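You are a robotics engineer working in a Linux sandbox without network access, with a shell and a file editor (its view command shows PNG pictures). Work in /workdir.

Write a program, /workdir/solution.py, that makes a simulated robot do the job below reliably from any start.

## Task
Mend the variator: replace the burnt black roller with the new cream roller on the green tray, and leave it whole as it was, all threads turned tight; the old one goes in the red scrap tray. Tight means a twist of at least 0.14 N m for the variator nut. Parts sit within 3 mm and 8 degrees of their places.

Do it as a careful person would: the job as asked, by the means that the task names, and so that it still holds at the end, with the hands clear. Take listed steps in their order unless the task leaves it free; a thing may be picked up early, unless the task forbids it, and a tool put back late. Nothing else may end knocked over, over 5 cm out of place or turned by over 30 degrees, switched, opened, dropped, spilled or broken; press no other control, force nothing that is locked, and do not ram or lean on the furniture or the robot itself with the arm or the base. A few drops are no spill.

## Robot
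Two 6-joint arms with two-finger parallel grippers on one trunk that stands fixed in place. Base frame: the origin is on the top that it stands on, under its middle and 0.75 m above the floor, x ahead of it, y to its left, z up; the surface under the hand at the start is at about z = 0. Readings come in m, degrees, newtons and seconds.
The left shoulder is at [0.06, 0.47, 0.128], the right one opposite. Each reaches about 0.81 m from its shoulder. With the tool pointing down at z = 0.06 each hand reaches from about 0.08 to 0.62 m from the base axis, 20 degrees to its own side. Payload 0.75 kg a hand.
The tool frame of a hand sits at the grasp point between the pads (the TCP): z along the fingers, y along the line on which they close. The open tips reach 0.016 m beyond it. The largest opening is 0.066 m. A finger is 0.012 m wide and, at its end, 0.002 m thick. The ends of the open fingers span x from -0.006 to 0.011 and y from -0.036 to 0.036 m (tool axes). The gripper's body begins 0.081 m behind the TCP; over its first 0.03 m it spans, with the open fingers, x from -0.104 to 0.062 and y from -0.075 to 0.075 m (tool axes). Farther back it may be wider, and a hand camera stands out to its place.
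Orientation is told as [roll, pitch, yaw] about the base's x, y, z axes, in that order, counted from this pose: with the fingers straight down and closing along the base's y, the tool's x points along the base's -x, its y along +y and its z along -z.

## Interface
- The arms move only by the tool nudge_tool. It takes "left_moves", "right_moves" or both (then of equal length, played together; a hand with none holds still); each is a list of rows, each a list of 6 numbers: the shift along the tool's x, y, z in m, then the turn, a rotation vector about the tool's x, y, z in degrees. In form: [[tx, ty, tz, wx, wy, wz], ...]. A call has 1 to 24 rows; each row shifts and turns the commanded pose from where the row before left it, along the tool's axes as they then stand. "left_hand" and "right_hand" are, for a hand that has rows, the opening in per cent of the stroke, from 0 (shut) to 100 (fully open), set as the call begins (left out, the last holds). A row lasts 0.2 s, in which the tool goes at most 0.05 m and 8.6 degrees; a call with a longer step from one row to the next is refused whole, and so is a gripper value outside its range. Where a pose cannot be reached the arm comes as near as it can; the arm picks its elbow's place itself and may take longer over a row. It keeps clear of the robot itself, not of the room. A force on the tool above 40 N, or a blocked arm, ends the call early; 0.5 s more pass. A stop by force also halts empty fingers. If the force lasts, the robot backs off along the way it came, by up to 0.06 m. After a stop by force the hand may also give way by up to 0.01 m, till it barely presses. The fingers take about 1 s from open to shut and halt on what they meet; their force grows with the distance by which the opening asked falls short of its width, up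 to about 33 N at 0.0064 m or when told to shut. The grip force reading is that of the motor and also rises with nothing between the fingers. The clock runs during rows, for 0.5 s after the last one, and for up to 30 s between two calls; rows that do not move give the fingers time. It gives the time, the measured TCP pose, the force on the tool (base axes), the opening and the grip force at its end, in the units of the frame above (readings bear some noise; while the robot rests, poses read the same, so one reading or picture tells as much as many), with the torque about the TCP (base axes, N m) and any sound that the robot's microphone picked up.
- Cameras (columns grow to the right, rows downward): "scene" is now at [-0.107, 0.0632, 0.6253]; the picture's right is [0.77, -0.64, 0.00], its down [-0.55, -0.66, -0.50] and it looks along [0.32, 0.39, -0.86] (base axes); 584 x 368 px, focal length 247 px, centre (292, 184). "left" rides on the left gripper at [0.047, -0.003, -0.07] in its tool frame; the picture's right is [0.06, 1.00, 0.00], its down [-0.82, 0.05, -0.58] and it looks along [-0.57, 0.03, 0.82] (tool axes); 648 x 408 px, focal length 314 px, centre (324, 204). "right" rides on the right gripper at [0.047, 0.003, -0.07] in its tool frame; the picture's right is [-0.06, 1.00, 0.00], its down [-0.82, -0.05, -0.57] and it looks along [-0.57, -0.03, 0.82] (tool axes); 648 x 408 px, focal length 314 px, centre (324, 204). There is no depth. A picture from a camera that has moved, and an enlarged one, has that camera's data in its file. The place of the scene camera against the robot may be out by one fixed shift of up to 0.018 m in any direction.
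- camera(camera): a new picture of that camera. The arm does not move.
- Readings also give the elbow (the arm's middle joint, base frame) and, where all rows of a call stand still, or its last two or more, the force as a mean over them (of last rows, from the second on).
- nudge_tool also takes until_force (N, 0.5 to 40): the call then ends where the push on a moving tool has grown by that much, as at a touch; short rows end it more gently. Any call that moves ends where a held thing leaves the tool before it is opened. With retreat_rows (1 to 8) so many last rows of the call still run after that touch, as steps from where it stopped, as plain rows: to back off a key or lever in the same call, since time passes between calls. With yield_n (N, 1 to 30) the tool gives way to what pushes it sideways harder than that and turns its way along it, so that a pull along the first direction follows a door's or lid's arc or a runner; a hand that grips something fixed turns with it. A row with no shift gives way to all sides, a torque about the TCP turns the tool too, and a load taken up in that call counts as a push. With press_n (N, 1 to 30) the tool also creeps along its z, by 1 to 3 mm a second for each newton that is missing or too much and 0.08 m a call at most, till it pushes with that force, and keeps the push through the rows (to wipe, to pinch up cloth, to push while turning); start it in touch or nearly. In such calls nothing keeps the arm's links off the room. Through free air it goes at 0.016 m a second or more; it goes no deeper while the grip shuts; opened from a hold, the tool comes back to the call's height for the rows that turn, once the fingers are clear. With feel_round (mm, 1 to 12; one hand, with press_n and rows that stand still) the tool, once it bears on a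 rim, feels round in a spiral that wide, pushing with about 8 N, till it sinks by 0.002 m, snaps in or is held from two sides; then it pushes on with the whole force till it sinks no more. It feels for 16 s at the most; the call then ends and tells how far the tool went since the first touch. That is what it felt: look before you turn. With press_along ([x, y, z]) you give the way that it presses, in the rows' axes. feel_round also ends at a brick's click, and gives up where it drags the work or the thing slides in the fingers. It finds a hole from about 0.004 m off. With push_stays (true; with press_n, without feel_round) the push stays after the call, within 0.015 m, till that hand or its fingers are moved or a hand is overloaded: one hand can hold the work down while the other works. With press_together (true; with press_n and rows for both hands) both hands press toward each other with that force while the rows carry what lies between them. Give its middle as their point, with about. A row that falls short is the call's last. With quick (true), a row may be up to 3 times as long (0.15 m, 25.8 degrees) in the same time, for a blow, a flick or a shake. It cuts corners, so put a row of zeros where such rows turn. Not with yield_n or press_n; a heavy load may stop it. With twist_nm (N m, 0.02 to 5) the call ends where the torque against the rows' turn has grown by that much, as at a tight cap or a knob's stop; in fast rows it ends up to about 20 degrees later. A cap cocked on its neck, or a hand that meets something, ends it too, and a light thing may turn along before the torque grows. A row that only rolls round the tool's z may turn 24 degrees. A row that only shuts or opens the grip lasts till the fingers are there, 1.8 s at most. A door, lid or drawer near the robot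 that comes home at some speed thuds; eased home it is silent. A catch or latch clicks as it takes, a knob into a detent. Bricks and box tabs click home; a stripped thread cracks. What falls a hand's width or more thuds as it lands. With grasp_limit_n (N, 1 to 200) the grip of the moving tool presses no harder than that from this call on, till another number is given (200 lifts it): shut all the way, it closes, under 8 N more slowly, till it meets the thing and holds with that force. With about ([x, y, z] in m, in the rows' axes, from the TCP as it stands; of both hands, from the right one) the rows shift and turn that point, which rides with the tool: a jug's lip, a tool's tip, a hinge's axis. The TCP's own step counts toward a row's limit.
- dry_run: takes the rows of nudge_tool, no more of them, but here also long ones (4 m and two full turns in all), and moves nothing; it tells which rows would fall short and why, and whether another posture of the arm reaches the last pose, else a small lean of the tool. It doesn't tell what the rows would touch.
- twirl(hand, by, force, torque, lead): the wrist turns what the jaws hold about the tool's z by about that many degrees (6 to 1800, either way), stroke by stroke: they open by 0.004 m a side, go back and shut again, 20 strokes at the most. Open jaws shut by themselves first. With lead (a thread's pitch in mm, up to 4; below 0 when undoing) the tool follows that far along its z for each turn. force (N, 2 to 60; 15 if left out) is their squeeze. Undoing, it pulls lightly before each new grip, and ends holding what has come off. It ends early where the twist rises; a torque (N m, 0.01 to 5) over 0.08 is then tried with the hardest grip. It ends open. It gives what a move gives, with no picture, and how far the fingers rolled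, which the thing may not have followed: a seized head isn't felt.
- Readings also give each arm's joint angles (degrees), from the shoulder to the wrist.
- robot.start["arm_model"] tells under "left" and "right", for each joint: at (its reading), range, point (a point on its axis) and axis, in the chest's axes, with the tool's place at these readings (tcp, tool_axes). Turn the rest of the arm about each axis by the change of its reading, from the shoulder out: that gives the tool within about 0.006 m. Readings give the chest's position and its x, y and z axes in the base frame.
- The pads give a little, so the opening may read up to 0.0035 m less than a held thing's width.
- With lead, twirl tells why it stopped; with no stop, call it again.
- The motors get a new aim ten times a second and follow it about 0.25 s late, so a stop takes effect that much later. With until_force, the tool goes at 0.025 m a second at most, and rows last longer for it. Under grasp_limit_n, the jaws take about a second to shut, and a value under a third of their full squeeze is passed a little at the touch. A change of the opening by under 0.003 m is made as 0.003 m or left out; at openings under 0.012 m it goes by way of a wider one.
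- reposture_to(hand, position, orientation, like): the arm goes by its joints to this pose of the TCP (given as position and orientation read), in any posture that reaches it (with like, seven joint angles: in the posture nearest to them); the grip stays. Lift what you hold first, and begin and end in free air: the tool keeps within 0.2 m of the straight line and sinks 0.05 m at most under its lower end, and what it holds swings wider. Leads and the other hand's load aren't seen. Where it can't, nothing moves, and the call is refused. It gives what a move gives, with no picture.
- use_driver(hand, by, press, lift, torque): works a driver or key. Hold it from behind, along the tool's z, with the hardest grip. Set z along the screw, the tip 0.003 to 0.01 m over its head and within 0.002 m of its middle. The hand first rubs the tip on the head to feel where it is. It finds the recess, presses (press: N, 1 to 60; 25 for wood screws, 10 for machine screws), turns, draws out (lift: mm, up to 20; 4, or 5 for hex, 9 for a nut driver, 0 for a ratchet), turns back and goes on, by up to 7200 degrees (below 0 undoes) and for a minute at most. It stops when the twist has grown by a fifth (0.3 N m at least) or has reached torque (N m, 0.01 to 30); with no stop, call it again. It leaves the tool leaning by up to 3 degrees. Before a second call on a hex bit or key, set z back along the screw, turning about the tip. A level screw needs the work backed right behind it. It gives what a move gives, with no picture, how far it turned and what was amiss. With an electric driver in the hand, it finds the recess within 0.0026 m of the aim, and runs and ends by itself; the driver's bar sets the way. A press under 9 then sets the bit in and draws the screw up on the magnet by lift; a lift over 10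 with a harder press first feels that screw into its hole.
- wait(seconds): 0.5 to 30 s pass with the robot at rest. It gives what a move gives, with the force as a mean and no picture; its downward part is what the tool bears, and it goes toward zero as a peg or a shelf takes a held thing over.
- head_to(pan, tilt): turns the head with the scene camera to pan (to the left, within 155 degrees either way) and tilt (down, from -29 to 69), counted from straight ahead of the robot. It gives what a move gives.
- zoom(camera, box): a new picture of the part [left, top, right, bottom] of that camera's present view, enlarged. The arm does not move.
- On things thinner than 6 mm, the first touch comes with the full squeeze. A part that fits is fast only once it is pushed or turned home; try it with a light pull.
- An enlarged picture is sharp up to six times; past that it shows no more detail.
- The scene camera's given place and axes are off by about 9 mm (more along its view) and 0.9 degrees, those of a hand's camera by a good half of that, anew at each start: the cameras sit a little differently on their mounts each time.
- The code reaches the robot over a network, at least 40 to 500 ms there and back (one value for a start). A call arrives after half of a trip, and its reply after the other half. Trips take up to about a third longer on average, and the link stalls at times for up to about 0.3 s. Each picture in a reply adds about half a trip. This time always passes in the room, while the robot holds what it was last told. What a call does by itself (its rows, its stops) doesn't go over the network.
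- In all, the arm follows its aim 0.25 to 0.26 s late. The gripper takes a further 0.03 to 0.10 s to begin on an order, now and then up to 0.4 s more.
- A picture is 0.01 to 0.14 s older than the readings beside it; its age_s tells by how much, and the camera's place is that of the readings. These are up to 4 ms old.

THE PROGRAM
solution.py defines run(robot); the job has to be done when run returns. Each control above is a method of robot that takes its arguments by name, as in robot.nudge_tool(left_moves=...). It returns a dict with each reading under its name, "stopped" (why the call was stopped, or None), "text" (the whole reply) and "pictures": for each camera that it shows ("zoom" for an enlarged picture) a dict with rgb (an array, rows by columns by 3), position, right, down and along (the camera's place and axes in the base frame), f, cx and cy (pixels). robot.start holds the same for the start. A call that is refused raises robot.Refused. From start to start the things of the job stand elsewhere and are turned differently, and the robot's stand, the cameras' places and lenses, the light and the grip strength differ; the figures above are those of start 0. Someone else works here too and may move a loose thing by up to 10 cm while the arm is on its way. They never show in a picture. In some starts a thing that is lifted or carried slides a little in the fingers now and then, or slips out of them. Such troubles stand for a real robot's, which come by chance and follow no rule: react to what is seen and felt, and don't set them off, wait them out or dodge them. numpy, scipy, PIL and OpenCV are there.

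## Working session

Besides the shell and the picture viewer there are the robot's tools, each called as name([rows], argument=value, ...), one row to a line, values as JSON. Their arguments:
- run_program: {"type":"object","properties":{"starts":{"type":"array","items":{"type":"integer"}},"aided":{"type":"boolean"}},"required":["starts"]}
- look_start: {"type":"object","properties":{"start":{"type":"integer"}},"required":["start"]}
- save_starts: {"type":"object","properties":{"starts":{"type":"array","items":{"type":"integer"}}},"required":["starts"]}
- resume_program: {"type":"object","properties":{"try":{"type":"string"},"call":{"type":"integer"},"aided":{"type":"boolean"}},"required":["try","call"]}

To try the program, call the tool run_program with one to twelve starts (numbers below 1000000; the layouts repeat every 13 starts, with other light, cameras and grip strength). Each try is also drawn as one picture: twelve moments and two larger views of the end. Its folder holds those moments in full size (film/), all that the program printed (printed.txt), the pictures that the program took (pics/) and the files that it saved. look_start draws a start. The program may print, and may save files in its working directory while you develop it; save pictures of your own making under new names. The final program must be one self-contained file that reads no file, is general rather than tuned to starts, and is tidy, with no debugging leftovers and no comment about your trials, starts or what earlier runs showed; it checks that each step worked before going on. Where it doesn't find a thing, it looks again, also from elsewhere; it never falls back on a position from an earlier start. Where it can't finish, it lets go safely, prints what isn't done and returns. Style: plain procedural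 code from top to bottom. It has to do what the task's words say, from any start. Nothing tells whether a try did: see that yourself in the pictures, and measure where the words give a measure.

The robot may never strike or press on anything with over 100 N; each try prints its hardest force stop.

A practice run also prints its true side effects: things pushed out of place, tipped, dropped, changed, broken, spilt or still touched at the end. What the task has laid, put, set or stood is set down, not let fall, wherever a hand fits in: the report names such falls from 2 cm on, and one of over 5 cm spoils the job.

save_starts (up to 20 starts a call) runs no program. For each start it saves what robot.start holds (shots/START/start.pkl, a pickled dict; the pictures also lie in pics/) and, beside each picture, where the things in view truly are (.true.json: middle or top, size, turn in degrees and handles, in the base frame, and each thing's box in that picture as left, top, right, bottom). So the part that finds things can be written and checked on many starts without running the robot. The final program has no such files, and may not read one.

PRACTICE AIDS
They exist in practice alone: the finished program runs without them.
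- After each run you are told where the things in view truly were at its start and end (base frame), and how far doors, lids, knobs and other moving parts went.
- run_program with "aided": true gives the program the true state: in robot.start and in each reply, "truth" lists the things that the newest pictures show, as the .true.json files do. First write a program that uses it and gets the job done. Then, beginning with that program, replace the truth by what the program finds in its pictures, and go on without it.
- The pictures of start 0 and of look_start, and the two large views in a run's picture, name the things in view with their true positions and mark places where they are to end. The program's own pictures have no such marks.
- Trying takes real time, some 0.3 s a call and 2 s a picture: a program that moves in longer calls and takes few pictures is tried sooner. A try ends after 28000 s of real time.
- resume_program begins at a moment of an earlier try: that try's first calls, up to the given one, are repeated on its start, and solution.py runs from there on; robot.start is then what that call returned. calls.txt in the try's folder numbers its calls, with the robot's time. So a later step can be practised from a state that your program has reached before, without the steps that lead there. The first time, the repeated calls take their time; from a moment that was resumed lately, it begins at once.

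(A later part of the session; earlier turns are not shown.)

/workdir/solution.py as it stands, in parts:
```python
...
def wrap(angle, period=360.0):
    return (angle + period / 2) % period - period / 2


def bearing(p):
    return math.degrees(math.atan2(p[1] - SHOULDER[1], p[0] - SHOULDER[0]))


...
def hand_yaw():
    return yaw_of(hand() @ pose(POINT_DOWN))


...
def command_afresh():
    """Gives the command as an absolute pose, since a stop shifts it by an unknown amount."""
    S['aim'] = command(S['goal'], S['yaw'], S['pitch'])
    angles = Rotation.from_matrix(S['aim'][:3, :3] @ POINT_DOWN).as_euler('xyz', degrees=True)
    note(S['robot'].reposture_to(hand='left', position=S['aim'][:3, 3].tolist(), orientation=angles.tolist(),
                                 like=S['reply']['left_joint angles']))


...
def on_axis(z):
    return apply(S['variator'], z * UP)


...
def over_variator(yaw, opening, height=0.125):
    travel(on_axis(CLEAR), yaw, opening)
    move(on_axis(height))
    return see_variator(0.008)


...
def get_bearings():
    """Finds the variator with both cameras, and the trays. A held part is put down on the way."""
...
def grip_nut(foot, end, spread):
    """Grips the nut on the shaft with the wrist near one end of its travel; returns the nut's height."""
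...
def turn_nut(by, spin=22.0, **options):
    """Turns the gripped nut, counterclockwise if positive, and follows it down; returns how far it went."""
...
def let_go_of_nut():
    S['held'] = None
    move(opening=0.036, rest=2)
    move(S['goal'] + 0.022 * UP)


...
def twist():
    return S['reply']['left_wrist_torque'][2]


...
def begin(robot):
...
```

```bash
cd /workdir && sed -n 1,420p solution.py
```

```text
"""Mends the variator with the left arm: nut, collar and ramp plate come off, the burnt roller is
exchanged for the new one, and the stack goes back on and is screwed tight."""
import math

import cv2
import numpy as np
from scipy.spatial.transform import Rotation

# ---------------------------------------------------------------- sizes (m)

SHOULDER = np.array([0.06, 0.47])
NEAR_FOOT = 0.18               # within this of the shoulder the hand cannot turn freely on the bench
POINT_DOWN = np.diag([-1.0, 1.0, -1.0])
UP = np.array([0.0, 0.0, 1.0])
TIP = 0.016                    # fingertips beyond the TCP
PAD = 0.0035                   # middle of the fingertips along the tool's x
STROKE, EMPTY = 0.066, 0.007   # the largest opening, and one that is too small for any part
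# Corners of a finger's outline in the tool frame, y counted from its inner face.
FINGER = np.array([[0.00854, 0.00016, 0.01599], [-0.00144, -0.00016, 0.01506],
                   [0.01527, 0.01747, -0.02003], [-0.02376, 0.00610, -0.04492]])
TOUCH = 5.0                    # upward force (N) that is more than the joints' friction
GIVE = 0.0022                  # how far the hand can rise while it holds a part that is fast
CLEAR = 0.135                  # TCP height at which a held part passes over the variator

SHAFT_TOP, SHOULDER_TOP, PITCH = 0.089, 0.0715, 0.00175
NUT_FREE = 0.0842              # height of the nut's foot at which it leaves the thread
TIGHT = 0.26                   # twist (N m) read at the wrist, friction included
POCKET_RING, POCKET_FLOOR, WALL_TOP = 0.036, 0.030, 0.040
SEAT = {'plate': 0.050, 'collar': 0.064, 'nut': 0.0735}
TRAY_FLOOR, CHAMFER = 0.004, 0.0008
BACK = 0.42                    # x beyond which tall clutter stands on the bench
FRONT = np.array([0.03, 0.19])   # near here the hand has room to lean out toward the bench's front edge
BENCH_MIDDLE, BENCH_REACH = np.array([0.25, 0.25, 0.0]), 0.28     # the part of the bench that is searched

S = {}                         # what is known of the robot and the job during a run


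class Trouble(Exception):
    """A step did not work."""


# ---------------------------------------------------------------- geometry

def pose(R=np.eye(3), t=(0, 0, 0)):
    M = np.eye(4)
    M[:3, :3], M[:3, 3] = R, t
    return M


def inverse(M):
    return pose(M[:3, :3].T, -M[:3, :3].T @ M[:3, 3])


def apply(M, P):
    return np.asarray(P) @ M[:3, :3].T + M[:3, 3]


def turn(vector):
    return Rotation.from_rotvec(vector).as_matrix()


def turn_z(degrees):
    return turn([0, 0, math.radians(degrees)])


def turn_y(degrees):
    return turn([0, math.radians(degrees), 0])


def change(x):
    """The pose for a shift x[:3] and a rotation vector x[3:]."""
    return pose(turn(x[3:6]), x[:3])


def standing(x, y, z=0.0, yaw=0.0):
    return pose(turn_z(yaw), (x, y, z))


def yaw_of(M):
    return math.degrees(math.atan2(M[1, 0], M[0, 0]))


def lean_of(M):
    return math.degrees(math.acos(min(1.0, abs(M[2, 2]))))


def wrap(angle, period=360.0):
    return (angle + period / 2) % period - period / 2


def bearing(p):
    return math.degrees(math.atan2(p[1] - SHOULDER[1], p[0] - SHOULDER[0]))


def from_shoulder(p):
    return np.linalg.norm(p[:2] - SHOULDER)


def between(a, b):
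    """The smallest rotation that takes the direction a to b."""
    axis = np.cross(a, b)
    size = np.linalg.norm(axis)
    return turn(axis / (size + 1e-12) * math.atan2(size, np.dot(a, b)))


def ring(radius, z, count, centre=(0, 0), start=0.0, end=360.0):
    """Outline samples, each a point and a tangent."""
    a = np.radians(start + (np.arange(count) + 0.5) / count * (end - start))
    points = np.c_[centre[0] + radius * np.cos(a), centre[1] + radius * np.sin(a), np.full(count, z)]
    return np.stack([points, np.c_[-np.sin(a), np.cos(a), np.zeros(count)]], 1)


def segment(a, b, count, start=0.0, end=1.0):
    a, b = np.array(a, float), np.array(b, float)
    part = start + (np.arange(count)[:, None] + 0.5) / count * (end - start)
    return np.stack([a + part * (b - a), np.tile((b - a) / np.linalg.norm(b - a), (count, 1))], 1)


def moved(M, outline):
    return np.stack([apply(M, outline[:, 0]), outline[:, 1] @ M[:3, :3].T], 1)


def sixfold(outline):
    return np.concatenate([moved(pose(turn_z(60 * k)), outline) for k in range(6)])


def grid(*axes):
    return np.stack(np.meshgrid(*axes, indexing='ij'), -1).reshape(-1, len(axes))


def span(reach, step):
    return np.arange(-round(reach / step), round(reach / step) + 1) * step


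def changes(rows):
    """Poses for rows of x, y, z and yaw in degrees."""
    M = np.tile(np.eye(4), (len(rows), 1, 1))
    M[:, :3, :3] = Rotation.from_euler('z', rows[:, 3:], degrees=True).as_matrix()
    M[:, :3, 3] = rows[:, :3]
    return M


# ---------------------------------------------------------------- outlines in pictures

def pixels(pic, P):
    return pic['f'] * P[..., :2] / np.maximum(P[..., 2:], 1e-3) + (pic['cx'], pic['cy'])


def trace(pic, M, outline):
    """Pixels and pixel normals of an outline at one pose or many poses in the camera frame."""
    R = np.swapaxes(M[..., :3, :3], -1, -2)
    P = outline[:, 0] @ R + M[..., None, :3, 3]
    uv = pixels(pic, P)
    along = pixels(pic, P + 1e-4 * outline[:, 1] @ R) - uv
    along /= np.linalg.norm(along, axis=-1, keepdims=True) + 1e-12
    return uv, along[..., ::-1] * (1, -1)


def smoothed(pic, blur=0.7):
    if ('smooth', blur) not in pic:
        pic['smooth', blur] = cv2.GaussianBlur(20 * np.sqrt(pic['rgb'].astype(np.float32) + 8), (0, 0), blur)
    return pic['smooth', blur]


def sample(image, uv):
    """An image's values at any array of pixels."""
    count = uv.size // 2
    rows = np.resize((uv - 0.5).astype(np.float32), (count // 512 + 1, 512, 2))
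    values = cv2.remap(image, rows, None, cv2.INTER_LINEAR, borderMode=cv2.BORDER_REPLICATE)
    return values.reshape((-1,) + image.shape[2:])[:count].reshape(uv.shape[:-1] + image.shape[2:])


def in_view(pic, uv):
    """Whether pixels lie in the picture and are not covered by the fingers."""
    h, w = pic['rgb'].shape[:2]
    inside = (uv > 3).all(-1) & (uv < (w - 3, h - 3)).all(-1)
    return inside & (sample(pic['covered'], uv) == 0) if 'covered' in pic else inside


def support(pic, poses, outline, blur, straight=0.0):
    """For each pose, how much of the outline lies along edges of the picture (0 to 1).

    straight takes that share off for edges that all run one way, like the gaps between planks."""
    image = smoothed(pic, blur)
    gx, gy = (cv2.Sobel(image, cv2.CV_32F, a, 1 - a) * (0.3 * blur) for a in (1, 0))
    tensor = np.dstack([(gx * gx - gy * gy).sum(2), 2 * (gx * gy).sum(2), (gx * gx + gy * gy).sum(2)])
    scores = []
    for first in range(0, len(poses), 1000):
        uv, n = trace(pic, poses[first:first + 1000], outline)
        t = sample(tensor, uv)
        way = (n[..., 0] + 1j * n[..., 1]) ** 2
        aligned = t[..., 0] * way.real + t[..., 1] * way.imag
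        across, along = (np.sqrt(np.maximum(t[..., 2] + sign * aligned, 0) / 2) for sign in (1, -1))
        edge = np.maximum(across - 1.5 * along, 0)
        seen = in_view(pic, uv)
        votes = edge / (edge + 12) * seen
        scores.append((votes.sum(1) - straight * abs((votes * way).sum(1))) / (seen.sum(1) + 0.15 * len(outline)))
    return np.concatenate(scores)


def best_pose(pic, M, outline, rows, blur):
    """The best supported of the poses that rows of x, y, z and yaw make of M."""
    poses = M @ changes(rows)
    return poses[support(pic, poses, outline, blur).argmax()]


def edges_near(pic, uv, normal, reach):
    """The likeliest edge along each normal, and a weight for it."""
    s = np.arange(-reach - 1.5, reach + 1.51, 0.5)
    line = uv[:, None] + s[:, None] * normal[:, None]
    side = normal[:, None, ::-1] * (1, -1)
    profile = sum(sample(smoothed(pic), line + k * side) for k in (-1.5, 0, 1.5)) / 3
    slope, s = np.linalg.norm(profile[:, 2:] - profile[:, :-2], axis=2), s[2:-2]
    mid = slope[:, 1:-1]
    merit = (mid >= slope[:, :-2]) & (mid > slope[:, 2:])
    merit = merit * np.minimum(mid, 14 + 0.1 * mid) * np.exp(-(s / reach) ** 2)
    k, i = merit.argmax(1), np.arange(len(uv))
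    a, b, c = slope[i, k], slope[i, k + 1], slope[i, k + 2]
    offset = s[k] + np.clip(0.25 * (a - c) / np.minimum(a - 2 * b + c, -1e-6), -0.5, 0.5)
    weight = np.clip((b - 2.5) / 6, 0, 1) * (merit.max(1) > 0) * in_view(pic, uv)
    return uv + offset[:, None] * normal, weight


def refine(views, M, freedom, reaches, pivot=(0, 0, 0)):
    """Fits a pose (in the camera frame) to the edges of views, each a picture and an outline.

    freedom tells how far each shift (m) and turn (degrees) about the pivot may be off.
    Returns the pose and the share of the visible outline that lies on an edge."""
    freedom = np.r_[freedom[:3], np.radians(freedom[3:])]
    before, after, x = M @ pose(t=pivot), pose(t=-np.array(pivot)), np.zeros(6)
    for reach in reaches:
        found, seen = [], 0
        for pic, outline in views:
            uv, normal = trace(pic, M, outline)
            found.append((pic, outline[:, 0], normal, *edges_near(pic, uv, normal, reach)))
            seen += in_view(pic, uv).sum()

        def misses(x):
            shifted = before @ change(x * freedom) @ after
            return np.concatenate([((pixels(pic, apply(shifted, P)) - q) * n).sum(1) for pic, P, n, q, _ in found])

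        weight, width = np.concatenate([f[4] for f in found]), max(0.5, reach / 4)
        for _ in range(5):
            miss = misses(x)
            slopes = np.stack([(misses(x + d) - miss) * 100 for d in np.eye(6) / 100], 1)
            w = weight / (1 + (miss / width) ** 2) / (3 * width) ** 2
            x = x - np.linalg.solve(slopes.T @ (slopes * w[:, None]) + np.eye(6), slopes.T @ (miss * w) + x)
        M = before @ change(x * freedom) @ after
    return M, float((weight * (np.abs(misses(x)) < 0.9)).sum() / (seen + 10))


# ---------------------------------------------------------------- the arm

def note(reply):
    S['reply'] = reply
    R = Rotation.from_euler('xyz', reply['left_orientation'], degrees=True).as_matrix() @ POINT_DOWN
    S['read'], S['width'] = pose(R, reply['left_position']), reply['left_gripper_width']
    return reply


def lean_error(p):
    """The rotation from the read to the true hand; it swings round with the shoulder."""
    return turn_z(bearing(p)) @ S['error'] @ turn_z(-bearing(p))


def corrected(read):
    return pose(lean_error(read[:3, 3]) @ read[:3, :3], read[:3, 3] + S['rise'] * UP)


def hand():
    return corrected(S['read'])


def here():
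    return hand()[:3, 3]


def hand_yaw():
    return yaw_of(hand() @ pose(POINT_DOWN))


def attitude(yaw, pitch):
    """The hand's rotation. A pitch below zero leans it toward its camera."""
    return turn_z(yaw) @ turn_y(pitch) @ POINT_DOWN


def command(p, yaw, pitch):
    """The pose to command for the hand to be at a true place and attitude."""
    return pose(lean_error(p).T @ attitude(yaw, pitch), p - S['rise'] * UP)


def play(poses, **options):
    """Sends the hand through commanded poses; False if the robot stopped on the way."""
    for first in range(0, len(poses), 24):
        rows, path = [], [S['aim']] + poses[first:first + 24]
        for a, b in zip(path, path[1:]):
            step = inverse(a) @ b
            rows.append([*step[:3, 3].tolist(), *Rotation.from_matrix(step[:3, :3]).as_rotvec(True).tolist()])
        S['aim'] = path[-1]
        reply = note(S['robot'].nudge_tool(left_moves=rows, **options))
        if reply['stopped'] or 'out of reach' in reply['text']:
            return False
    return True


def command_afresh():
    """Gives the command as an absolute pose, since a stop shifts it by an unknown amount."""
    S['aim'] = command(S['goal'], S['yaw'], S['pitch'])
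    angles = Rotation.from_matrix(S['aim'][:3, :3] @ POINT_DOWN).as_euler('xyz', degrees=True)
    note(S['robot'].reposture_to(hand='left', position=S['aim'][:3, 3].tolist(), orientation=angles.tolist(),
                                 like=S['reply']['left_joint angles']))


def move(p=None, yaw=None, pitch=None, step=0.03, spin=8.0, rest=0, opening=None, heights=None, **options):
    """Moves the command along a straight line, or over it at the heights that a function gives; False if stopped.

    The yaw counts on past a full turn."""
    old, height = np.r_[S['goal'], S['yaw'], S['pitch']], here()[2]
    new = np.r_[old[:3] if p is None else p, old[3] if yaw is None else yaw, old[4] if pitch is None else pitch]
    if opening is not None:
        options['left_hand'] = float(np.clip(100 * opening / STROKE, 0, 100))
    way = np.linspace(old, new, 100)
    if heights:
        way[1:-1, 2] = [heights(point[:3]) for point in way[1:-1]]
    pieces = np.diff(way, axis=0)
    rows = np.maximum(np.linalg.norm(pieces[:, :3], axis=1) / step, np.linalg.norm(pieces[:, 3:], axis=1) / spin)
    rows = np.r_[0, np.cumsum(rows)]
    marks = np.linspace(0, rows[-1], max(1, math.ceil(rows[-1] - 1e-6)) + 1)
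    way = np.stack([np.interp(marks, rows, column) for column in way.T], 1)
    poses = [command(point[:3], *point[3:]) for point in way]
    behind = Rotation.from_matrix(S['aim'][:3, :3].T @ poses[0][:3, :3]).magnitude() > 0.002
    done = play(poses[0 if behind or spin > 8 else 1:] + poses[-1:] * rest, **options)
    if done:
        S['goal'], S['yaw'], S['pitch'] = new[:3], new[3], new[4]
    else:
        halfway = (old[3] + new[3]) / 2
        S['goal'], S['yaw'] = here(), halfway + wrap(hand_yaw() - halfway)
        S['pitch'] = np.clip(math.degrees(math.asin(hand()[2, 0])), *sorted((old[4], new[4])))
        command_afresh()
    if abs(new[2] - old[2]) > 1e-6:
        S['sinking'] = done and not heights and here()[2] < height - 0.0005
    check_hold()
    return done


def lose(name, last_pose):
    S['lost'][name] = last_pose
    S['loose'].pop(name, None)


def check_hold():
    name = S['held']
    if name and S['width'] < EMPTY:
        S['held'] = None
        lose(name, held_pose())
        raise Trouble(f'the {name} slipped out of the fingers')


def roll(yaw, spin=22.0, **options):
    return move(yaw=yaw, spin=spin, **options)


def wrist_yaw(p, yaw, period=360.0, near=None):
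    """Of the yaws that are alike, the one that the wrist can take at p and that is nearest to another."""
    near = S['yaw'] + bearing(p) - bearing(here()) if near is None else near
    choices = bearing(p) + wrap(yaw - bearing(p), period) + period * np.arange(-6, 7)
    choices = choices[np.abs(choices - bearing(p)) <= max(160, period / 2)]
    return choices[np.abs(choices - near).argmin()]


def roomy_yaw(p):
    """The yaw at p that keeps the gripper's bulky side off the arm's foot and the clutter at the back."""
    return bearing(p) + (0 if p[0] < BACK - 0.11 else np.clip(wrap(180 - bearing(p)), -160, 160))


def travel(p, yaw=None, opening=None):
    """Goes to p at a height that clears the variator."""
    p, start = np.array(p, float), S['goal']
    yaw = S['yaw'] + bearing(p) - bearing(start) if yaw is None else yaw
    swing = yaw - S['yaw'] - bearing(p) + bearing(start)
    height, done = max(p[2], CLEAR), True
    if np.linalg.norm(p[:2] - start[:2]) > 0.012 or abs(swing) > 20:
        if start[2] < CLEAR - 0.003:
            done = move((*start[:2], CLEAR))
        if abs(swing) > 80:
            done = done and roll(S['yaw'] + swing - math.copysign(30, swing))
        if height > p[2]:
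            done = done and move((*p[:2], height), yaw, opening=opening)
    if not (done and move(p, yaw, opening=opening)):
        raise Trouble('the arm was stopped on its way')


def extra_height(name):
    """How much higher than usual the hand has to be for a part, as it lies."""
    return max(shape_of(name)['tips'] - 0.0125, 0)


def headroom(p):
    """The TCP height at which the held part clears the shaft, the pulley or what lies on the bench at p."""
    gap = np.linalg.norm(p[:2] - S['variator'][:2, 3]) - (0.056 if S['held'] == 'plate' else 0.01)
    height = np.interp(gap, [0.02, 0.026, 0.08, 0.095], [0.128, 0.09, 0.09, 0.06])
    return height + extra_height(S['held'])


def carry(p, yaw):
    """Takes the held part to above p, no higher than need be, so that it cannot fall far."""
    sag = np.clip(S['goal'][2] - here()[2], 0.007, 0.02)
    if not move((*p[:2], headroom(p) + sag), yaw, step=0.02, heights=lambda point: headroom(point) + sag):
        raise Trouble('the arm was stopped on its way')


def upward_force():
    return S['reply']['left_wrist_force'][2]


def descend(p, steer=True, stride=0.02, touch=TOUCH):
    """Comes down to the height of p in ever shorter steps; False if the hand meets something before.

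    The joints have play, so the hand is steered toward p only while it keeps sinking."""
    for _ in range(60):
```

```bash
cd /workdir && cat dev/mk.py; cat dev/final.sh; cat dev/dbg.py; cat dev/x15.py; grep -n "^def " solution.py | sed -n 55,140p; ls runs | tail -n 26; for s in 137 146; do tail -n 3 runs/065_start$s/calls.txt; done
```

```text
"""mk.py files... [-r run mark]: builds solution.py"""
import sys, pickle, zlib, base64
a = sys.argv[1:]; res = None
if '-r' in a:
    i = a.index('-r'); run, name = a[i + 1:i + 3]; a = a[:i]
    n, st = pickle.load(open(f'/workdir/runs/{run}/marks.pkl', 'rb'))[name]
    res = base64.b64encode(zlib.compress(pickle.dumps((name, n, st)))).decode()
    print('resume', run, 'call', n, 'size', len(res))
src = ''.join(open(f'/workdir/dev/{f}.py').read() + '\n' for f in a)
open('/workdir/solution.py', 'w').write(src + f'\nRESUME = {res!r}\n')
#!/bin/bash
# builds the clean program
cd /workdir/dev; cat a_head.py b_geom.py c_arm.py d_shapes.py e_find.py f_job.py h_run.py i_final.py | grep -v '#D$' > /tmp/clean.py
python - <<'PY'
import re, ast
s=open('/tmp/clean.py').read()
s=re.sub(r'\n*\n(# -{20,}[^\n]*\n)', r'\n\n\n\1', s)
s=re.sub(r'\n+\n(def run)', r'\n\n\n\1', s)
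s=re.sub(r'\n{4,}', '\n\n\n', s).replace('Rotation\n\n\n# ---','Rotation\n\n# ---').rstrip('\n')+'\n'
ast.parse(s); open('/workdir/solution.py','w').write(s)
print(s.count('\n'),'lines; longest',max(map(len,s.split('\n'))))
PY

# ---- development helpers
import pickle, time, base64, zlib, copy, traceback
LOGF = open('log.txt', 'w')
KEPT = []
MARKS = {}
CALLS = [0]
class Counted:
    def __init__(self, robot):
        self._r = robot
        self.start, self.Refused = robot.start, robot.Refused
    def __getattr__(self, name):
        f = getattr(self._r, name)
        def g(*a, **k):
            CALLS[0] += 1
            r = f(*a, **k)
            if 'truth' in r: TRUTH[:] = r['truth']
            return r
        return g
TRUTH = []
def say(*a):
    print(*a, file=LOGF, flush=True)
def mm(v):
    return np.round(np.asarray(v) * 1000, 1).tolist()
def extra(r):
    return [l[:400] for l in r['text'].split('\n') if not l.startswith(('left_', 'right_', 'chest', 'head', 'clock', 'left joints'))]
MOVES = []
def log(r):
    MOVES.append(dict(clock=r['clock'], aim=S['aim'], read=S['read'], q=r['left_joint angles'], F=r['left_wrist_force'], T=r['left_wrist_torque'], stopped=r['stopped']))
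    say('  #%d t=%.1f' % (CALLS[0], r['clock']), 'at', mm(here()), 'slack', mm(S['goal'] - here()), 'yaw %.1f/%.1f' % (S['yaw'], wrap(yaw_of(hand() @ pose(POINT_DOWN)) - S['yaw'])), 'lean %.1f' % lean_of(hand()), 'F', r['left_wrist_force'], 'Tz', r['left_wrist_torque'][2], 'w', r['left_gripper_width'], r['left_grip_force'], *extra(r))
def keep(pic):
    pic['index'] = len(KEPT)
    KEPT.append(dict({k: v for k, v in pic.items() if k != 'covered'}, state={k: S[k] for k in ('error', 'rise', 'mount')}, clock=S['reply']['clock'], truth=list(TRUTH), call=CALLS[0]))
    say('  PIC', pic['index'], '#%d' % CALLS[0])
def plain(v):
        return {k: plain(x) for k, x in v.items() if not isinstance(k, tuple) and k not in ('robot', 'pictures', 'truth')}
    return v
def mark(name):
    MARKS[name] = (CALLS[0], copy.deepcopy(plain(S)))
    say('MARK', name, CALLS[0])
def dump():
    pickle.dump(MOVES, open('moves.pkl', 'wb'))
    pickle.dump(KEPT, open('kept.pkl', 'wb'))
    pickle.dump(MARKS, open('marks.pkl', 'wb'))
def restore(robot):
    if not RESUME:
        return None
    name, CALLS[0], state = pickle.loads(zlib.decompress(base64.b64decode(RESUME)))
    S.clear(); S.update(dict(lies={}, turned={}, pitch=0.0, mistaken=[], pocket=None), **state, robot=robot)
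    if 'half shade' in S: S['cream'] = S['half shade'] / 0.41
    TRUTH[:] = robot.start.get('truth', [])
    if 'left_position' in robot.start:
        note(robot.start)
    return name
def truth(name):
    for t in TRUTH:
        if t['name'] == name:
            return t
def parts(*keys):
    keys = keys or ('variator', 'roller', 'ramp', 'collar')
    say('   TRUTH', *['%s %s %s %s;' % (t['name'].replace('variator ', '').split(' on ')[0], mm(t['centre']), t['yaw'], t['tilt']) for t in TRUTH if any(k in t['name'] for k in keys)])
FITS = []
def fitted(pic, name, M, q, guess):
    W = camera_of(pic) @ M
    FITS.append(dict(pic=pic['index'], name=name, M=M, q=q, guess=guess, way=S['lies'].get(name, kind(name))))
    say('  FIT', name, mm(W[:3, 3]), 'off', mm(W[:3, 3] - guess[:3, 3]), 'yaw %.1f lean %.1f q %.2f' % (yaw_of(W), lean_of(W), q))
# puts the nut and the collar between the arm's foot and the variator on purpose (development only)
import random
def drop_step(name, k):
    tried = []
    def step():
        if tried:
            return
        rng = random.Random(int(S['variator'][0, 3] * 1e9) + k + len(name))
        fetch(name)
        b, r = bearing(on_axis(0)) + rng.uniform(-25, 25), rng.uniform(0.117, 0.135)
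        p = np.array([*(SHOULDER + r * turn_z(b)[:2, 0]), 0.0])
        pitch = np.interp(r, [0.112, 0.136], [18, 0])
        travel((*p[:2], CLEAR + 0.01), b)
        move(pitch=pitch)
        tried.append(1)
        say('DROP', name, mm(p), descend(holding_at(p + 0.008 * UP)))
        M = held_pose()
        release(0.006)
        go_up(0.1)
        parts()
        lose(name, M)
        raise Trouble(f'the {name} was put away')
    return (f'drop {name} {k}', step)
STEPS[:] = STEPS[:2] + [drop_step('nut', 0)] + STEPS[2:3] + [drop_step('collar', 0)] + STEPS[-1:]
447:def feel_in():
455:def shut():
460:def release(by=0.012):
470:def given_camera(pic):
475:def finger_corners(width, side):
479:def finger_outline(width):
487:def cover_fingers(pic):
496:def photo(centre=None, radius=None):
512:def camera_of(pic):
516:def fit_mount(pics):
530:def level_by(pic, M):
543:def flank(radius, low, high, eye, count=24):
554:def unhidden(outline, eye, solid):
561:def nut_top():
568:def nut_outline(eye):
572:def collar_outline(eye):
577:def plate_holes():
581:def plate_rings(count):
586:def plate_outline(eye):
590:def cylinder(radius, length, middle, eye, face=()):
608:def roller_outline(eye):
612:def leaning_roller(angle, **shape):
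621:def collar_on_edge_outline(eye):
625:def upturned_nut_outline(eye):
629:def in_nut(P):
634:def leaning_nut(angle, phase, **shape):
649:def leaning_collar(angle):
658:def leaning_plate(angle):
667:def in_shaft(P):
672:def in_open_pulley(P):
679:def shaft_tip():
683:def open_outline(eye):
692:def closed_outline(eye):
730:def kind(name):
734:def shape_of(name):
739:def fit(pic, name, guess, reach, rise=0.002, swing=30, lean=1.0):
762:def upright(name, M):
768:def picture_of(name, guess, reach):
774:def tint(colours, channel):
780:def is_tray(colours, colour):
784:def from_above(pic, camera, centre, reach, step):
792:def find_tray(pic, camera, colour, centre, reach):
806:def find_stand(pic, camera, yaw):
823:def on_axis(z):
827:def on_variator(p, margin=0.0):
831:def skin_colours(pic, M, shape):
835:def has_colour(name, pic, M):
846:def sight(name, guess, reach, **spread):
854:def is_match(name, quality):
858:def see(name, guess, reach, **spread):
866:def see_variator(reach=0.004, rise=0.002, lean=1.0, swing=6, least=0.55):
880:def over_variator(yaw, opening, height=0.125):
886:def scene_picture():
891:def survey():
907:def calibrate():
921:def get_bearings():
940:def see_tray(colour):
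955:def is_vacant(name, spots):
963:def resting_places(name, centre):
979:def likeliest_places(name, pic):
991:def judge(name, guess, reach):
998:def rank(margin, M, way):
1004:def search_below(name):
1022:def search(name):
1041:def grip_place(name, foot, yaw, pitch=0):
1049:def grip(name, p):
1060:def hold(name, M):
1067:def take(name, M, yaw, look_again, pitch=0, spare=0.012):
1076:def held_pose():
1080:def look_in_hand():
1092:def holding_at(foot):
1097:def lift(height):
1112:def insert(aim, height, mouth, seat, yaw):
1136:def set_down(spot):
1152:def free_spot(name, near):
1164:def park():
1172:def roomiest_yaw(p, side=1):
1181:def yaw_on_variator(p):
1192:def grip_yaw(name, M):
1203:def pick_up(name, pitch=0):
1216:def lay_down(tilt):
1233:def way_clear(p):
1246:def move_clear(name):
1268:def fetch(name):
1280:def miss_nut(why):
1286:def see_nut(pic, foot, spread):
064_start128
064_start129
065_start136
065_start137
065_start138
065_start139
065_start140
065_start141
065_start142
065_start143
065_start144
065_start145
065_start146
065_start147
066_start148
066_start149
066_start150
066_start151
066_start152
066_start153
066_start154
066_start155
066_start156
066_start157
066_start158
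066_start159
664 815.9 s reposture_to
665 818.1 s nudge_tool
666 820.9 s nudge_tool
452 561.3 s reposture_to
453 563.3 s nudge_tool
454 565.7 s nudge_tool
```

```bash
cd /workdir && cat dev/h_run.py dev/i_final.py; grep -n "def twist" -A 130 solution.py
```

```text
# ---------------------------------------------------------------- the job

def begin(robot):
    S.clear()
    S.update({
        'robot': robot, 'head': robot.start['head pan, tilt'],
        'error': np.eye(3), 'rise': 0.0,               # from the hand's read lean and height to the true ones
        'mount': NOMINAL_MOUNT, 'calibrated': False,   # the hand camera in the tool frame
        'scene offset': np.zeros(3),                   # from where the scene camera sees things to where they are
        'sinking': False,                              # whether the joints' play is taken up downward
        'variator': pose(), 'pocket': None,            # the pocket is that of the burnt roller
        'nut sizes': [0.987],                          # how large the nut appears, against its model
        'held': None, 'off': set(),                    # the part in the hand; the parts taken off the variator
        'loose': {}, 'lost': {},                       # poses of parts that lie about; last poses of missing ones
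        'lies': {}, 'turned': {},                      # the shape that a fallen part shows; how far it has turned
        'taken': [], 'mistaken': [],                   # places found occupied; places where the fingers met nothing
    })
    pic = note(robot.start)['pictures']['left']
    S['lens'] = dict(f=pic['f'], cx=pic['cx'], cy=pic['cy'], size=pic['rgb'].shape[1::-1])
    S.update(aim=S['read'], goal=here(), yaw=hand_yaw(), pitch=0.0, home=(here(), hand_yaw()))


def back_off():
    travel(*S['home'])


def draw_back():
    if not S['held'] and S['width'] < 0.05:
        release(0.008)
    if here()[2] < CLEAR:
        go_up(CLEAR - here()[2])
    if S['pitch']:
        move(pitch=0)


def recover():
    """After a trouble: empties the hand, finds what is lost or has moved, and clears strays off the variator.

    A nut that is found on the shaft may have caught the thread, so it counts as being on."""
    draw_back()
    if not S['lost']:
        get_bearings()
    for name in list(S['lost']):
        search(name)
        p = S['loose'][name][:3, 3]
        if shape_of(name) is SHAPES['nut'] and on_variator(p, -0.045) and p[2] < SHAFT_TOP - 0.002:
            S['off'].remove(name)
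            del S['loose'][name]
        elif name != 'plate' and not on_variator(p):
            move_clear(name)
    for name, M in list(S['loose'].items()):
        if name in SEAT and (on_variator(M[:3, 3], shape_of(name)['radius']) or 'tilt' in shape_of(name)):
            fetch(name)
            park()


def attempt(what, step):
    for tried in range(7):
        try:
            if tried:
                recover()
            command_afresh()
            step()
            return True
        except (Trouble, ValueError, S['robot'].Refused) as trouble:
            print(f'Could not {what} yet: {trouble}')
            say('TROUBLE', what, trouble); parts(); scene_picture(); photo(); mark(f'{what}!{tried}')  #D
    return False


def give_up():
    """Leaves nothing in the hand, and the hand clear."""
    for step in (draw_back, lambda: S['held'] and set_down(free_spot(S['held'], here()[:2])), draw_back, back_off):
        try:
            step()
        except (Trouble, ValueError, S['robot'].Refused) as trouble:
            print(f'While stopping: {trouble}')


STEPS = [
    ('find the variator', get_bearings),
    ('take off the nut', lambda: take_off('nut')),
    ('take off the collar', lambda: take_off('collar')),
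    ('take off the ramp plate', lambda: take_off('plate')),
    ('put the burnt roller in the scrap tray', scrap_old_roller),
    ('fit the new roller', fit_new_roller),
    ('put on the ramp plate', lambda: put_on('plate')),
    ('put on the collar', lambda: put_on('collar')),
    ('screw on the nut', put_on_nut),
    ('check the scrap tray', scrap_old_roller),
    ('back off', back_off),
]

def run(robot):
    begin(robot)
    for k, (what, step) in enumerate(STEPS):
        if not attempt(what, step):
            give_up()
            print('Not done: ' + '; '.join(what for what, _ in STEPS[k:]))
            return
    print('The variator is mended and the burnt roller lies in the scrap tray.')
1374:def twist():
1375-    return S['reply']['left_wrist_torque'][2]
1376-
1377-
1378-def tighten_nut():
1379-    foot, spread = 0.079, 0.008
1380-    for _ in range(16):
1381-        foot, spread = grip_nut(foot, 135, spread), 0.002
1382-        if foot > SEAT['nut'] + 0.002:
1383-            foot += PITCH / 360 * turn_nut(stroke_room(-1), twist_nm=0.12)
1384-        else:
1385-            turn_nut(stroke_room(-1), 6.0, twist_nm=0.08)
1386-            while stroke_room(-1) < -6 and twist() < TIGHT:
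1387-                turn_nut(-6, 3.0)
1388-        tight = twist() >= TIGHT
1389-        let_go_of_nut()
1390-        if tight:
1391-            if abs(see_nut(see_variator(), foot, 0.003)[0] - SEAT['nut']) > 0.002:
1392-                raise Trouble('the nut binds before it is down')
1393-            return
1394-    raise Trouble('the nut does not get tight')
1395-
1396-
1397-def put_on_nut():
1398-    if 'nut' in S['off']:
1399-        fetch('nut')
1400-        start_nut()
1401-    else:
1402-        over_variator(bearing(on_axis(0)) + 135, 0.036)
1403-    tighten_nut()
1404-
1405-
1406-# ---------------------------------------------------------------- collar and plate
1407-
1408-def seat_of(name):
1409-    return S['variator'] @ pose(t=SEAT[name] * UP)
1410-
1411-
1412-def see_seat(name):
1413-    see_variator()
1414-    return seat_of(name)
1415-
1416-
1417-def take_off(name):
1418-    if name in S['off']:
1419-        return
1420-    if name == 'nut':
1421-        unscrew_nut()
1422-    else:
1423-        over_variator(bearing(on_axis(0)), SHAPES[name]['width'] + 0.012)
1424-        take(name, seat_of(name), S['yaw'], lambda _: see_seat(name))
1425-        lift(SHAFT_TOP + 0.008)
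1426-    park()
1427-
1428-
1429-def put_on(name):
1430-    """The plate hides the variator while it is carried, so that is measured before."""
1431-    if name not in S['off']:
1432-        return
1433-    if name == 'plate':
1434-        over_variator(bearing(on_axis(0)), 0.04)
1435-    fetch(name)
1436-    yaw = bearing(on_axis(0))
1437-    if name == 'plate':
1438-        former = yaw_of(S['variator']) + 60 * round(S['turned'].get(name, 0) / 60)
1439-        yaw = wrist_yaw(on_axis(0), former - yaw_of(pose(POINT_DOWN) @ S['in hand']))
1440-    carry(on_axis(0), yaw)
1441-    insert(lambda measure: shaft(measure and name == 'collar'), SHAFT_TOP + 0.012, SHOULDER_TOP, SEAT[name], yaw)
1442-    release()
1443-    S['loose'][name] = standing(*on_axis(SEAT[name]), yaw_of(held_pose()))
1444-    go_up(0.125 - here()[2])
1445-    S['loose'][name] = see(name, S['loose'][name], 0.004, rise=0.004, swing=15)
1446-    miss = inverse(seat_of(name)) @ S['loose'][name]
1447-    if np.linalg.norm(miss[:3, 3]) > 0.004 or name == 'plate' and abs(wrap(yaw_of(miss), 60)) > 5:
1448-        fetch(name)
1449-        raise Trouble(f'the {name} did not sit right')
1450-    S['off'].remove(name)
1451-    del S['loose'][name]
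1452-
1453-
1454-# ---------------------------------------------------------------- the rollers
1455-
1456-def pocket(k):
1457-    return S['variator'] @ pose(turn_z(60 * k)) @ pose(t=(POCKET_RING, 0, POCKET_FLOOR))
1458-
1459-
1460-def pocket_yaw():
1461-    """The hand's yaw at the pocket: the camera on the outer side, unless the wrist cannot turn so far."""
1462-    M = pocket(S['pocket'])
1463-    yaw = wrist_yaw(M[:3, 3], yaw_of(M) + 180)
1464-    return yaw if abs(yaw - bearing(M[:3, 3])) < 168 else wrist_yaw(M[:3, 3], yaw_of(M))
1465-
1466-
1467-def see_pocket(measure=True):
1468-    if measure:
1469-        see_variator()
1470-    return pocket(S['pocket'])
1471-
1472-
1473-def roller_shades():
1474-    over_variator(bearing(on_axis(0)), STROKE, CLEAR)
1475-    pic = photo()
1476-    shades = np.array([np.median(skin_colours(pic, pocket(k), SHAPES['roller']).sum(1)) for k in range(6)])
1477-    return shades
1478-
1479-
1480-def take_old_roller():
1481-    shades = roller_shades()
1482-    if shades.min() > 0.7 * np.sort(shades)[1]:
1483-        raise Trouble('no roller looks burnt')
1484-    S['pocket'], S['cream'] = int(shades.argmin()), np.median(shades)
1485-    travel((*pocket(S['pocket'])[:2, 3], CLEAR), pocket_yaw(), 0.027)
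1486-    take('old roller', see_pocket(), pocket_yaw(), lambda _: see_pocket())
1487-    lift(0.06)
1488-
1489-
1490-def in_red_tray(M, margin=0.0):
1491-    return np.abs(apply(inverse(S['red']), M[:3, 3])[:2]).max() < 0.034 + margin
1492-
1493-
1494-def scrap_old_roller():
1495-    """Also serves as the check that the roller lies in the tray."""
1496-    see_tray('red')
1497-    if 'old roller' not in S['off']:
1498-        take_old_roller()
1499-    else:
1500-        if in_red_tray(S['loose']['old roller'], 0.01):
1501-            S['loose']['old roller'] = see('old roller', S['loose']['old roller'], 0.012, rise=0.004)
1502-            if in_red_tray(S['loose']['old roller']):
1503-                return
1504-        pick_up('old roller')
```

```bash
cd /workdir && sed -n 1278,1373p solution.py; sed -n 880,940p solution.py; cat dev/z_dev.py; for f in dev/x1[0-4].py; do echo "== $f"; head -n 12 $f; done
```

```text
# ---------------------------------------------------------------- the nut

def miss_nut(why):
    S['off'].add('nut')
    lose('nut', seat_of('nut'))
    raise Trouble(why)


def see_nut(pic, foot, spread):
    """The height and yaw of the nut on the shaft; its foot is within spread of a height."""
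    V, outline = inverse(camera_of(pic)) @ S['variator'], nut_top()
    rows = grid(span(0.0008, 0.0004), span(0.0008, 0.0004), foot + span(spread, 0.0005), span(30, 3))
    M, quality = refine([(pic, outline)], best_pose(pic, V, outline[::2], rows, 2.0),
                        [0.002, 0.002, 0.003, 0.1, 0.1, 3], (4, 3, 2, 2), 0.013 * UP)
    # The line of sight to the nut's top meets the shaft's axis at the true height.
    (farther, top), aside = np.linalg.lstsq(np.c_[apply(M, 0.013 * UP), -V[:3, 2]], V[:3, 3], rcond=None)[:2]
    if quality < 0.5 or aside > 0.0015 ** 2 or abs(farther - 1) > 0.04:
        miss_nut('the nut is not seen on the shaft')
    S['nut sizes'].append(farther * np.median(S['nut sizes']))
    return top - 0.013, yaw_of(camera_of(pic) @ M)


def grip_nut(foot, end, spread):
    """Grips the nut on the shaft with the wrist near one end of its travel; returns the nut's height."""
    start = bearing(on_axis(0)) + end
    if abs(S['yaw'] - start) > 35:
        roll(S['yaw'] + 60 * round((start - S['yaw']) / 60))
    foot, yaw = see_nut(see_variator(), foot, spread)
    yaw = wrist_yaw(on_axis(0), yaw + 90, 60, start)
    p = grip_place('nut', on_axis(foot), yaw)
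    move((*S['goal'][:2], min(S['goal'][2], p[2] + 0.01)), yaw)
    grip('nut', p)
    return foot


def turn_nut(by, spin=22.0, **options):
    """Turns the gripped nut, counterclockwise if positive, and follows it down; returns how far it went."""
    yaw, lower = S['yaw'], S['goal'] + PITCH * min(by, 0) / 360 * UP
    if spin > 8:
        if by < 0:
            move(lower)
        roll(yaw + by, spin, **options)
    else:
        move(lower, yaw + by, spin=spin, **options)
    if S['width'] < SHAPES['nut']['width'] - 0.006:
        miss_nut('the nut slipped out of the fingers')
    return S['yaw'] - yaw


def stroke_room(sign):
    return sign * 168 - (S['yaw'] - bearing(here()))


def let_go_of_nut():
    S['held'] = None
    move(opening=0.036, rest=2)
    move(S['goal'] + 0.022 * UP)


def unscrew_nut():
    """Ends with the nut in the hand, above the shaft."""
    over_variator(bearing(on_axis(0)) - 135, 0.036)
    foot, spread = 0.079, 0.008
    for stroke in range(16):
        foot, spread = grip_nut(foot, -135, spread), 0.002
        turned = turn_nut(48, 4.0) if foot < SEAT['nut'] + 0.001 else 0
        turned += turn_nut(stroke_room(1))
        foot = min(foot + PITCH * turned / 360, NUT_FREE + 0.0012)
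        if foot > NUT_FREE or stroke > 8:
            start = here()[2]
            hold('nut', standing(*on_axis(foot), S['yaw'] + 90))
            go_up(0.012, 10)
            if here()[2] > start + GIVE:
                lift(SHAFT_TOP + 0.012)
                return
            S['off'].remove('nut')
        let_go_of_nut()
    raise Trouble('the nut does not come off')


def shaft(measure):
    if measure:
        see_variator()
    return on_axis(0)


def start_nut():
    """Sets the held nut on the shaft and gives it the first turn."""
    carry(on_axis(0), bearing(on_axis(0)) + 160)
    insert(shaft, SHAFT_TOP + 0.014, SHAFT_TOP, NUT_FREE, S['yaw'])
    S['held'] = None
    S['off'].remove('nut')
    turn_nut(stroke_room(-1), 8.0, twist_nm=0.15)
    let_go_of_nut()


def over_variator(yaw, opening, height=0.125):
    travel(on_axis(CLEAR), yaw, opening)
    move(on_axis(height))
    return see_variator(0.008)


def scene_picture():
    pic = dict(S['robot'].camera(camera='scene')['pictures']['scene'])
    return pic


def survey():
    """Finds the variator and the trays roughly with the scene camera, turning the head if need be."""
    pan, tilt = S['head']
    for turn_head in (None, (pan - 15, tilt), (pan + 15, tilt - 8), (pan, tilt)):
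        if turn_head:
            note(S['robot'].head_to(pan=turn_head[0], tilt=turn_head[1]))
        pic = scene_picture()
        camera = given_camera(pic)
        found = {colour: find_tray(pic, camera, colour, BENCH_MIDDLE, BENCH_REACH) for colour in ('green', 'red')}
        found['variator'] = find_stand(pic, camera, yaw_of(S['variator']))
        if all(M is not None for M in found.values()):
            S.update({name: pose(t=S['scene offset']) @ M for name, M in found.items()})
            return
    raise Trouble('the variator or a tray is not in sight')


def calibrate():
    """Measures the hand camera's place on the gripper, with the fingers at two openings."""
    for _ in range(3):
        pics = [photo()]
        move(yaw=S['yaw'] + 24, opening=0.04, rest=2)
        pics.append(photo())
        mount, quality = fit_mount(pics)
        move(opening=STROKE, rest=3)
        if quality > 0.6:
            S['mount'], S['calibrated'] = mount, True
            return
    raise Trouble('the fingers are not made out in the picture')


def get_bearings():
    """Finds the variator with both cameras, and the trays. A held part is put down on the way."""
    travel(*S['home'])
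    survey()
    if S['held']:
        park()
    rough = on_axis(0)
    yaw = bearing(rough) - 90
    travel(rough - 0.056 * turn_z(yaw)[:, 0] + 0.19 * UP, yaw, STROKE)
    if not S['calibrated']:
        calibrate()
    see_variator(0.05, 0.008, 3.0, 30, 0.4)
    travel(on_axis(CLEAR))
    see_variator(0.012, 0.004, 2.0, 10)
    S['scene offset'] = S['scene offset'] + on_axis(0) - rough
    for colour in ('green', 'red'):
        S[colour] = pose(t=on_axis(0) - rough) @ S[colour]


def see_tray(colour):
def run(robot):
    robot = Counted(robot)
    try:
        name = restore(robot)
        if not name:
            begin(robot)
        else:
            command_afresh()
            if '!' in name:
                name = name.split('!')[0]
                S['first'] = True
        names = [n for n, _ in STEPS]
        for what, step in STEPS[names.index(name) if name else 0:]:
            mark(what)
            if not attempt(what, lambda: (S.pop('first', 0) and (recover(), command_afresh()), step())):
                print('GAVE UP'); say('GAVE UP'); give_up(); break
        else:
            print('DONE')
    except Exception:
        say(traceback.format_exc()); print('FAILED', traceback.format_exc()[-300:])
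    finally:
        dump(); pickle.dump(FITS, open('fits.pkl', 'wb'))
== dev/x10.py
# drops held parts on purpose (development only)
import random, hashlib
DROP = dict(rng=None, since=None, done=set(), at=None)
CHANCE = dict({'nut': 0.25, 'collar': 0.25, 'plate': 0.45, 'old roller': 0.25, 'new roller': 0.3})
_play = play
def play(poses, **options):
    if not S['held']:
        return _play(poses, **options)
    if DROP['rng'] is None:
        DROP['rng'] = random.Random(int(S['variator'][0, 3] * 1e9) + SALT)
    rng, name = DROP['rng'], S['held']
    key = (name, list(MARKS)[-1].split('!')[0])
== dev/x11.py
def probe():
    over_variator(bearing(on_axis(0)) - 135, 0.036)
    grip_nut(0.0735, -135, 0.003)
    out = []
    for k in range(26):
        turn_nut(2.0 if k < 16 else 8.0, 2.0)
        out.append('%.0f:%.2f' % (wrap(hand_yaw()), twist()))
    print(' '.join(out))
    let_go_of_nut()
def run(robot):
    robot = Counted(robot)
    restore(robot); command_afresh()
== dev/x12.py
# drops the nut and the collar over the variator on purpose (development only)
import random
def drop_step(name, k):
    tried = []
    def step():
        take_off(name)
        if tried:
            return
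        rng = random.Random(int(S['variator'][0, 3] * 1e9) + k)
        fetch(name)
        p = on_axis(0) + turn_z(rng.uniform(0, 360))[:, 0] * rng.uniform(0.002, 0.03)
        carry(p, bearing(p) + rng.uniform(-90, 90))
== dev/x13.py
def run(robot):
    begin(robot)
    b = -40
    def at(r, z): return np.array([*(SHOULDER + r * turn_z(b)[:2, 0]), z])
    for dy in (0, 45, 90, 180 - 20):
        travel(at(0.22, 0.2), b + dy)
        for lean in (0, 10, 20, 30, 40):
            out = []
            for r in (0.11, 0.12, 0.13, 0.14, 0.15, 0.16, 0.17, 0.18, 0.19):
                R = turn_z(b) @ turn_y(lean) @ turn_z(dy) @ POINT_DOWN
                rows, a = [], S['aim']
                for P in (pose(R, at(0.22, 0.2)), pose(R, at(0.22, 0.004) - TIP * R[:, 2]), pose(R, at(r, 0.004) - TIP * R[:, 2])):
== dev/x14.py
# resume helper: only the recovery of the resumed step, then a pick-up
def run(robot):
    robot = Counted(robot)
    try:
        name = restore(robot).split('!')[0]
        command_afresh()
        S['first'] = True
        ok = attempt(name, lambda: (S.pop('first', 0) and recover(), fetch(name.split()[1]), park()))
        print('DONE' if ok else 'GAVE UP')
    except Exception:
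        say(traceback.format_exc()); print('FAILED', traceback.format_exc()[-300:])
    finally:
```

```bash
cd /workdir && cat > dev/x16.py <<'EOF'

# measures the twist that undoes the nut of a finished job (development only)
def run(robot):
    first = robot.camera(camera='left')
    still = robot.wait(seconds=0.5)
    class R:
        start = dict(still, pictures=first['pictures'])
        Refused = robot.Refused
        def __getattr__(self, name):
            return getattr(robot, name)
    R.start.setdefault('head pan, tilt', [50.0, 59.7])
    begin(R())
    command_afresh()
    get_bearings()
    over_variator(bearing(on_axis(0)) - 135, 0.036)
    foot = grip_nut(0.079, -135, 0.008)
    print('foot %.4f' % foot, 'twist at rest %.2f' % twist())
    out = []
    for k in range(28):
        turn_nut(2.0 if k < 18 else 8.0, 2.0)
        out.append('%.0f:%.2f' % (wrap(hand_yaw()), twist()))
    print(' '.join(out))
    let_go_of_nut()
EOF
python - <<'EOF'
s=open('/workdir/dev/old/final65.py').read()
s=s[:s.index('def run(robot):')]+open('/workdir/dev/x16.py').read()
open('/workdir/solution.py','w').write(s)
EOF
python -c "import ast;ast.parse(open('/workdir/solution.py').read());print('ok')"; tail -n 1 runs/066_start151/calls.txt; tail -n 1 runs/066_start157/calls.txt
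```

```text
ok
452 727.2 s nudge_tool
445 587.6 s nudge_tool
```

resume_program(try="065_start146", call=454, aided=false)

```text
start 146: the program ran to its end; ended at 621 s after 55 calls; force stops 0; side effects: none; picture: runs/067_start146/film.png
truly, at the start (base frame, m): variator pulley on its stand middle [0.159, 0.274, 0.045], turned -101.0 degrees; cream roller middle [0.204, 0.113, 0.014], turned -159.0 degrees; ramp plate middle [0.159, 0.274, 0.057], turned -101.0 degrees; variator nut middle [0.159, 0.274, 0.08], turned -101.0 degrees; scrap top [0.337, 0.14, 0.004], turned -101.0 degrees; clutch pressure plate middle [0.49, -0.328, 0.017], turned -80.0 degrees; cardboard scrap middle [0.53, -0.541, 0.001], turned -90.0 degrees; blue flat screwdriver middle [0.545, -0.361, 0.009], turned 93.0 degrees; worn brake shoe middle [0.475, -0.31, 0.013], turned 38.0 degrees; emery stick middle [0.394, -0.27, 0.003], turned 8.0 degrees; gear lever middle [0.629, -0.365, 0.026], turned -88.0 degrees; primary gear middle [0.666, -0.446, 0.059], turned -12.0 degrees; starter motor middle [0.661, -0.363, 0.036], turned -117.0 degrees; clutch plate middle [0.618, -0.29, 0.039], turned -72.0 degrees; float bowl middle [0.425, -0.187, 0.018], turned -120.0 degrees; finned cylinder middle [0.688, -0.445, 0.022], turned 105.0 degrees
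truly, at the end (base frame, m): variator pulley on its stand middle [0.159, 0.274, 0.045], turned -101.0 degrees; ramp plate middle [0.159, 0.275, 0.057], turned -102.0 degrees; spacer collar middle [0.159, 0.274, 0.069], turned -101.0 degrees; variator nut middle [0.159, 0.274, 0.081], turned -130.0 degrees; burnt black roller middle [0.331, 0.138, 0.014], turned 3.0 degrees; scrap top [0.337, 0.14, 0.004], turned -101.0 degrees; green tray middle [0.204, 0.113, 0.006], turned -71.0 degrees; clutch pressure plate middle [0.49, -0.328, 0.017], turned -80.0 degrees; red scrap tray middle [0.337, 0.14, 0.009], turned -101.0 degrees; cardboard scrap middle [0.53, -0.541, 0.001], turned -90.0 degrees; blue flat screwdriver middle [0.545, -0.361, 0.009], turned 93.0 degrees; worn brake shoe middle [0.475, -0.31, 0.013], turned 38.0 degrees; emery stick middle [0.394, -0.27, 0.003], turned 8.0 degrees; gear lever middle [0.629, -0.365, 0.026], turned -88.0 degrees; primary gear middle [0.666, -0.446, 0.059], turned -12.0 degrees; starter motor middle [0.661, -0.363, 0.036], turned -117.0 degrees
truly, parts that move: choke lever turns from 0 (shut) to 45 (open) degrees: -0 at the start, -0 to -0 on the way, -0 at the end; fuel tap lever turns from 0 (shut) to 90 (open) degrees: 0 at the start, 0 to 0 on the way, 0 at the end
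foot 0.0730 twist at rest -0.01
142:-0.21 144:-0.25 146:-0.23 148:-0.26 150:-0.24 152:-0.24 155:-0.21 157:-0.22 159:-0.18 161:-0.18 163:-0.12 165:-0.11 167:-0.05 170:-0.08 172:-0.05 174:-0.05 176:-0.05 178:-0.02 -174:-0.10 -166:-0.04 -159:-0.05 -151:-0.06 -142:-0.06 -134:-0.09 -126:-0.06 -118:0.01 -111:-0.06 -103:-0.06
```

resume_program(try="065_start137", call=666, aided=false)

```text
start 137: the program ran to its end; ended at 875 s after 53 calls; force stops 0; side effects: none; picture: runs/068_start137/film.png
truly, at the start (base frame, m): variator pulley on its stand middle [0.3, 0.346, 0.045], turned -86.0 degrees; cream roller middle [0.225, 0.081, 0.014], turned -166.0 degrees; ramp plate middle [0.3, 0.346, 0.057], turned -86.0 degrees; variator nut middle [0.3, 0.346, 0.08], turned -86.0 degrees; scrap top [0.363, 0.151, 0.004], turned -88.0 degrees; clutch pressure plate middle [0.49, -0.328, 0.017], turned -80.0 degrees; cardboard scrap middle [0.53, -0.541, 0.001], turned -90.0 degrees; blue flat screwdriver middle [0.545, -0.361, 0.009], turned 93.0 degrees; worn brake shoe middle [0.475, -0.31, 0.013], turned 38.0 degrees; emery stick middle [0.394, -0.27, 0.003], turned 8.0 degrees; gear lever middle [0.629, -0.365, 0.026], turned -88.0 degrees; primary gear middle [0.666, -0.446, 0.059], turned -12.0 degrees; starter motor middle [0.661, -0.363, 0.036], turned -117.0 degrees; clutch plate middle [0.618, -0.29, 0.039], turned -72.0 degrees; float bowl middle [0.425, -0.187, 0.018], turned -120.0 degrees; finned cylinder middle [0.688, -0.445, 0.022], turned 105.0 degrees
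truly, at the end (base frame, m): variator pulley on its stand middle [0.3, 0.346, 0.045], turned -86.0 degrees; ramp plate middle [0.3, 0.346, 0.057], turned -85.0 degrees; spacer collar middle [0.3, 0.346, 0.069], turned -85.0 degrees; variator nut middle [0.3, 0.346, 0.081], turned 161.0 degrees; burnt black roller middle [0.358, 0.151, 0.014], turned 0.0 degrees; scrap top [0.363, 0.151, 0.004], turned -88.0 degrees; red scrap tray middle [0.363, 0.151, 0.009], turned -88.0 degrees; clutch pressure plate middle [0.49, -0.328, 0.017], turned -80.0 degrees; cardboard scrap middle [0.53, -0.541, 0.001], turned -90.0 degrees; blue flat screwdriver middle [0.545, -0.361, 0.009], turned 93.0 degrees; steel brake shoe middle [0.517, 0.22, 0.051], turned 45.0 degrees; worn brake shoe middle [0.475, -0.31, 0.013], turned 38.0 degrees; green wire middle [0.461, 0.581, 0.078]; emery stick middle [0.394, -0.27, 0.003], turned 8.0 degrees; green tray middle [0.225, 0.081, 0.006], turned -79.0 degrees; ignition coil middle [0.524, 0.168, 0.037], turned -128.0 degrees
truly, parts that move: choke lever turns from 0 (shut) to 45 (open) degrees: -0 at the start, -0 to -0 on the way, -0 at the end; fuel tap lever turns from 0 (shut) to 90 (open) degrees: 0 at the start, 0 to 0 on the way, 0 at the end
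foot 0.0739 twist at rest 0.01
-164:-0.24 -163:-0.26 -160:-0.28 -159:-0.27 -157:-0.23 -154:-0.23 -152:-0.17 -150:-0.15 -147:-0.14 -145:-0.11 -144:-0.10 -141:-0.09 -139:-0.04 -137:-0.01 -135:-0.09 -133:-0.06 -131:0.01 -129:-0.03 -121:-0.09 -113:-0.08 -105:-0.04 -97:-0.05 -89:-0.03 -81:-0.02 -73:-0.05 -65:-0.01 -57:-0.03 -49:-0.03
```

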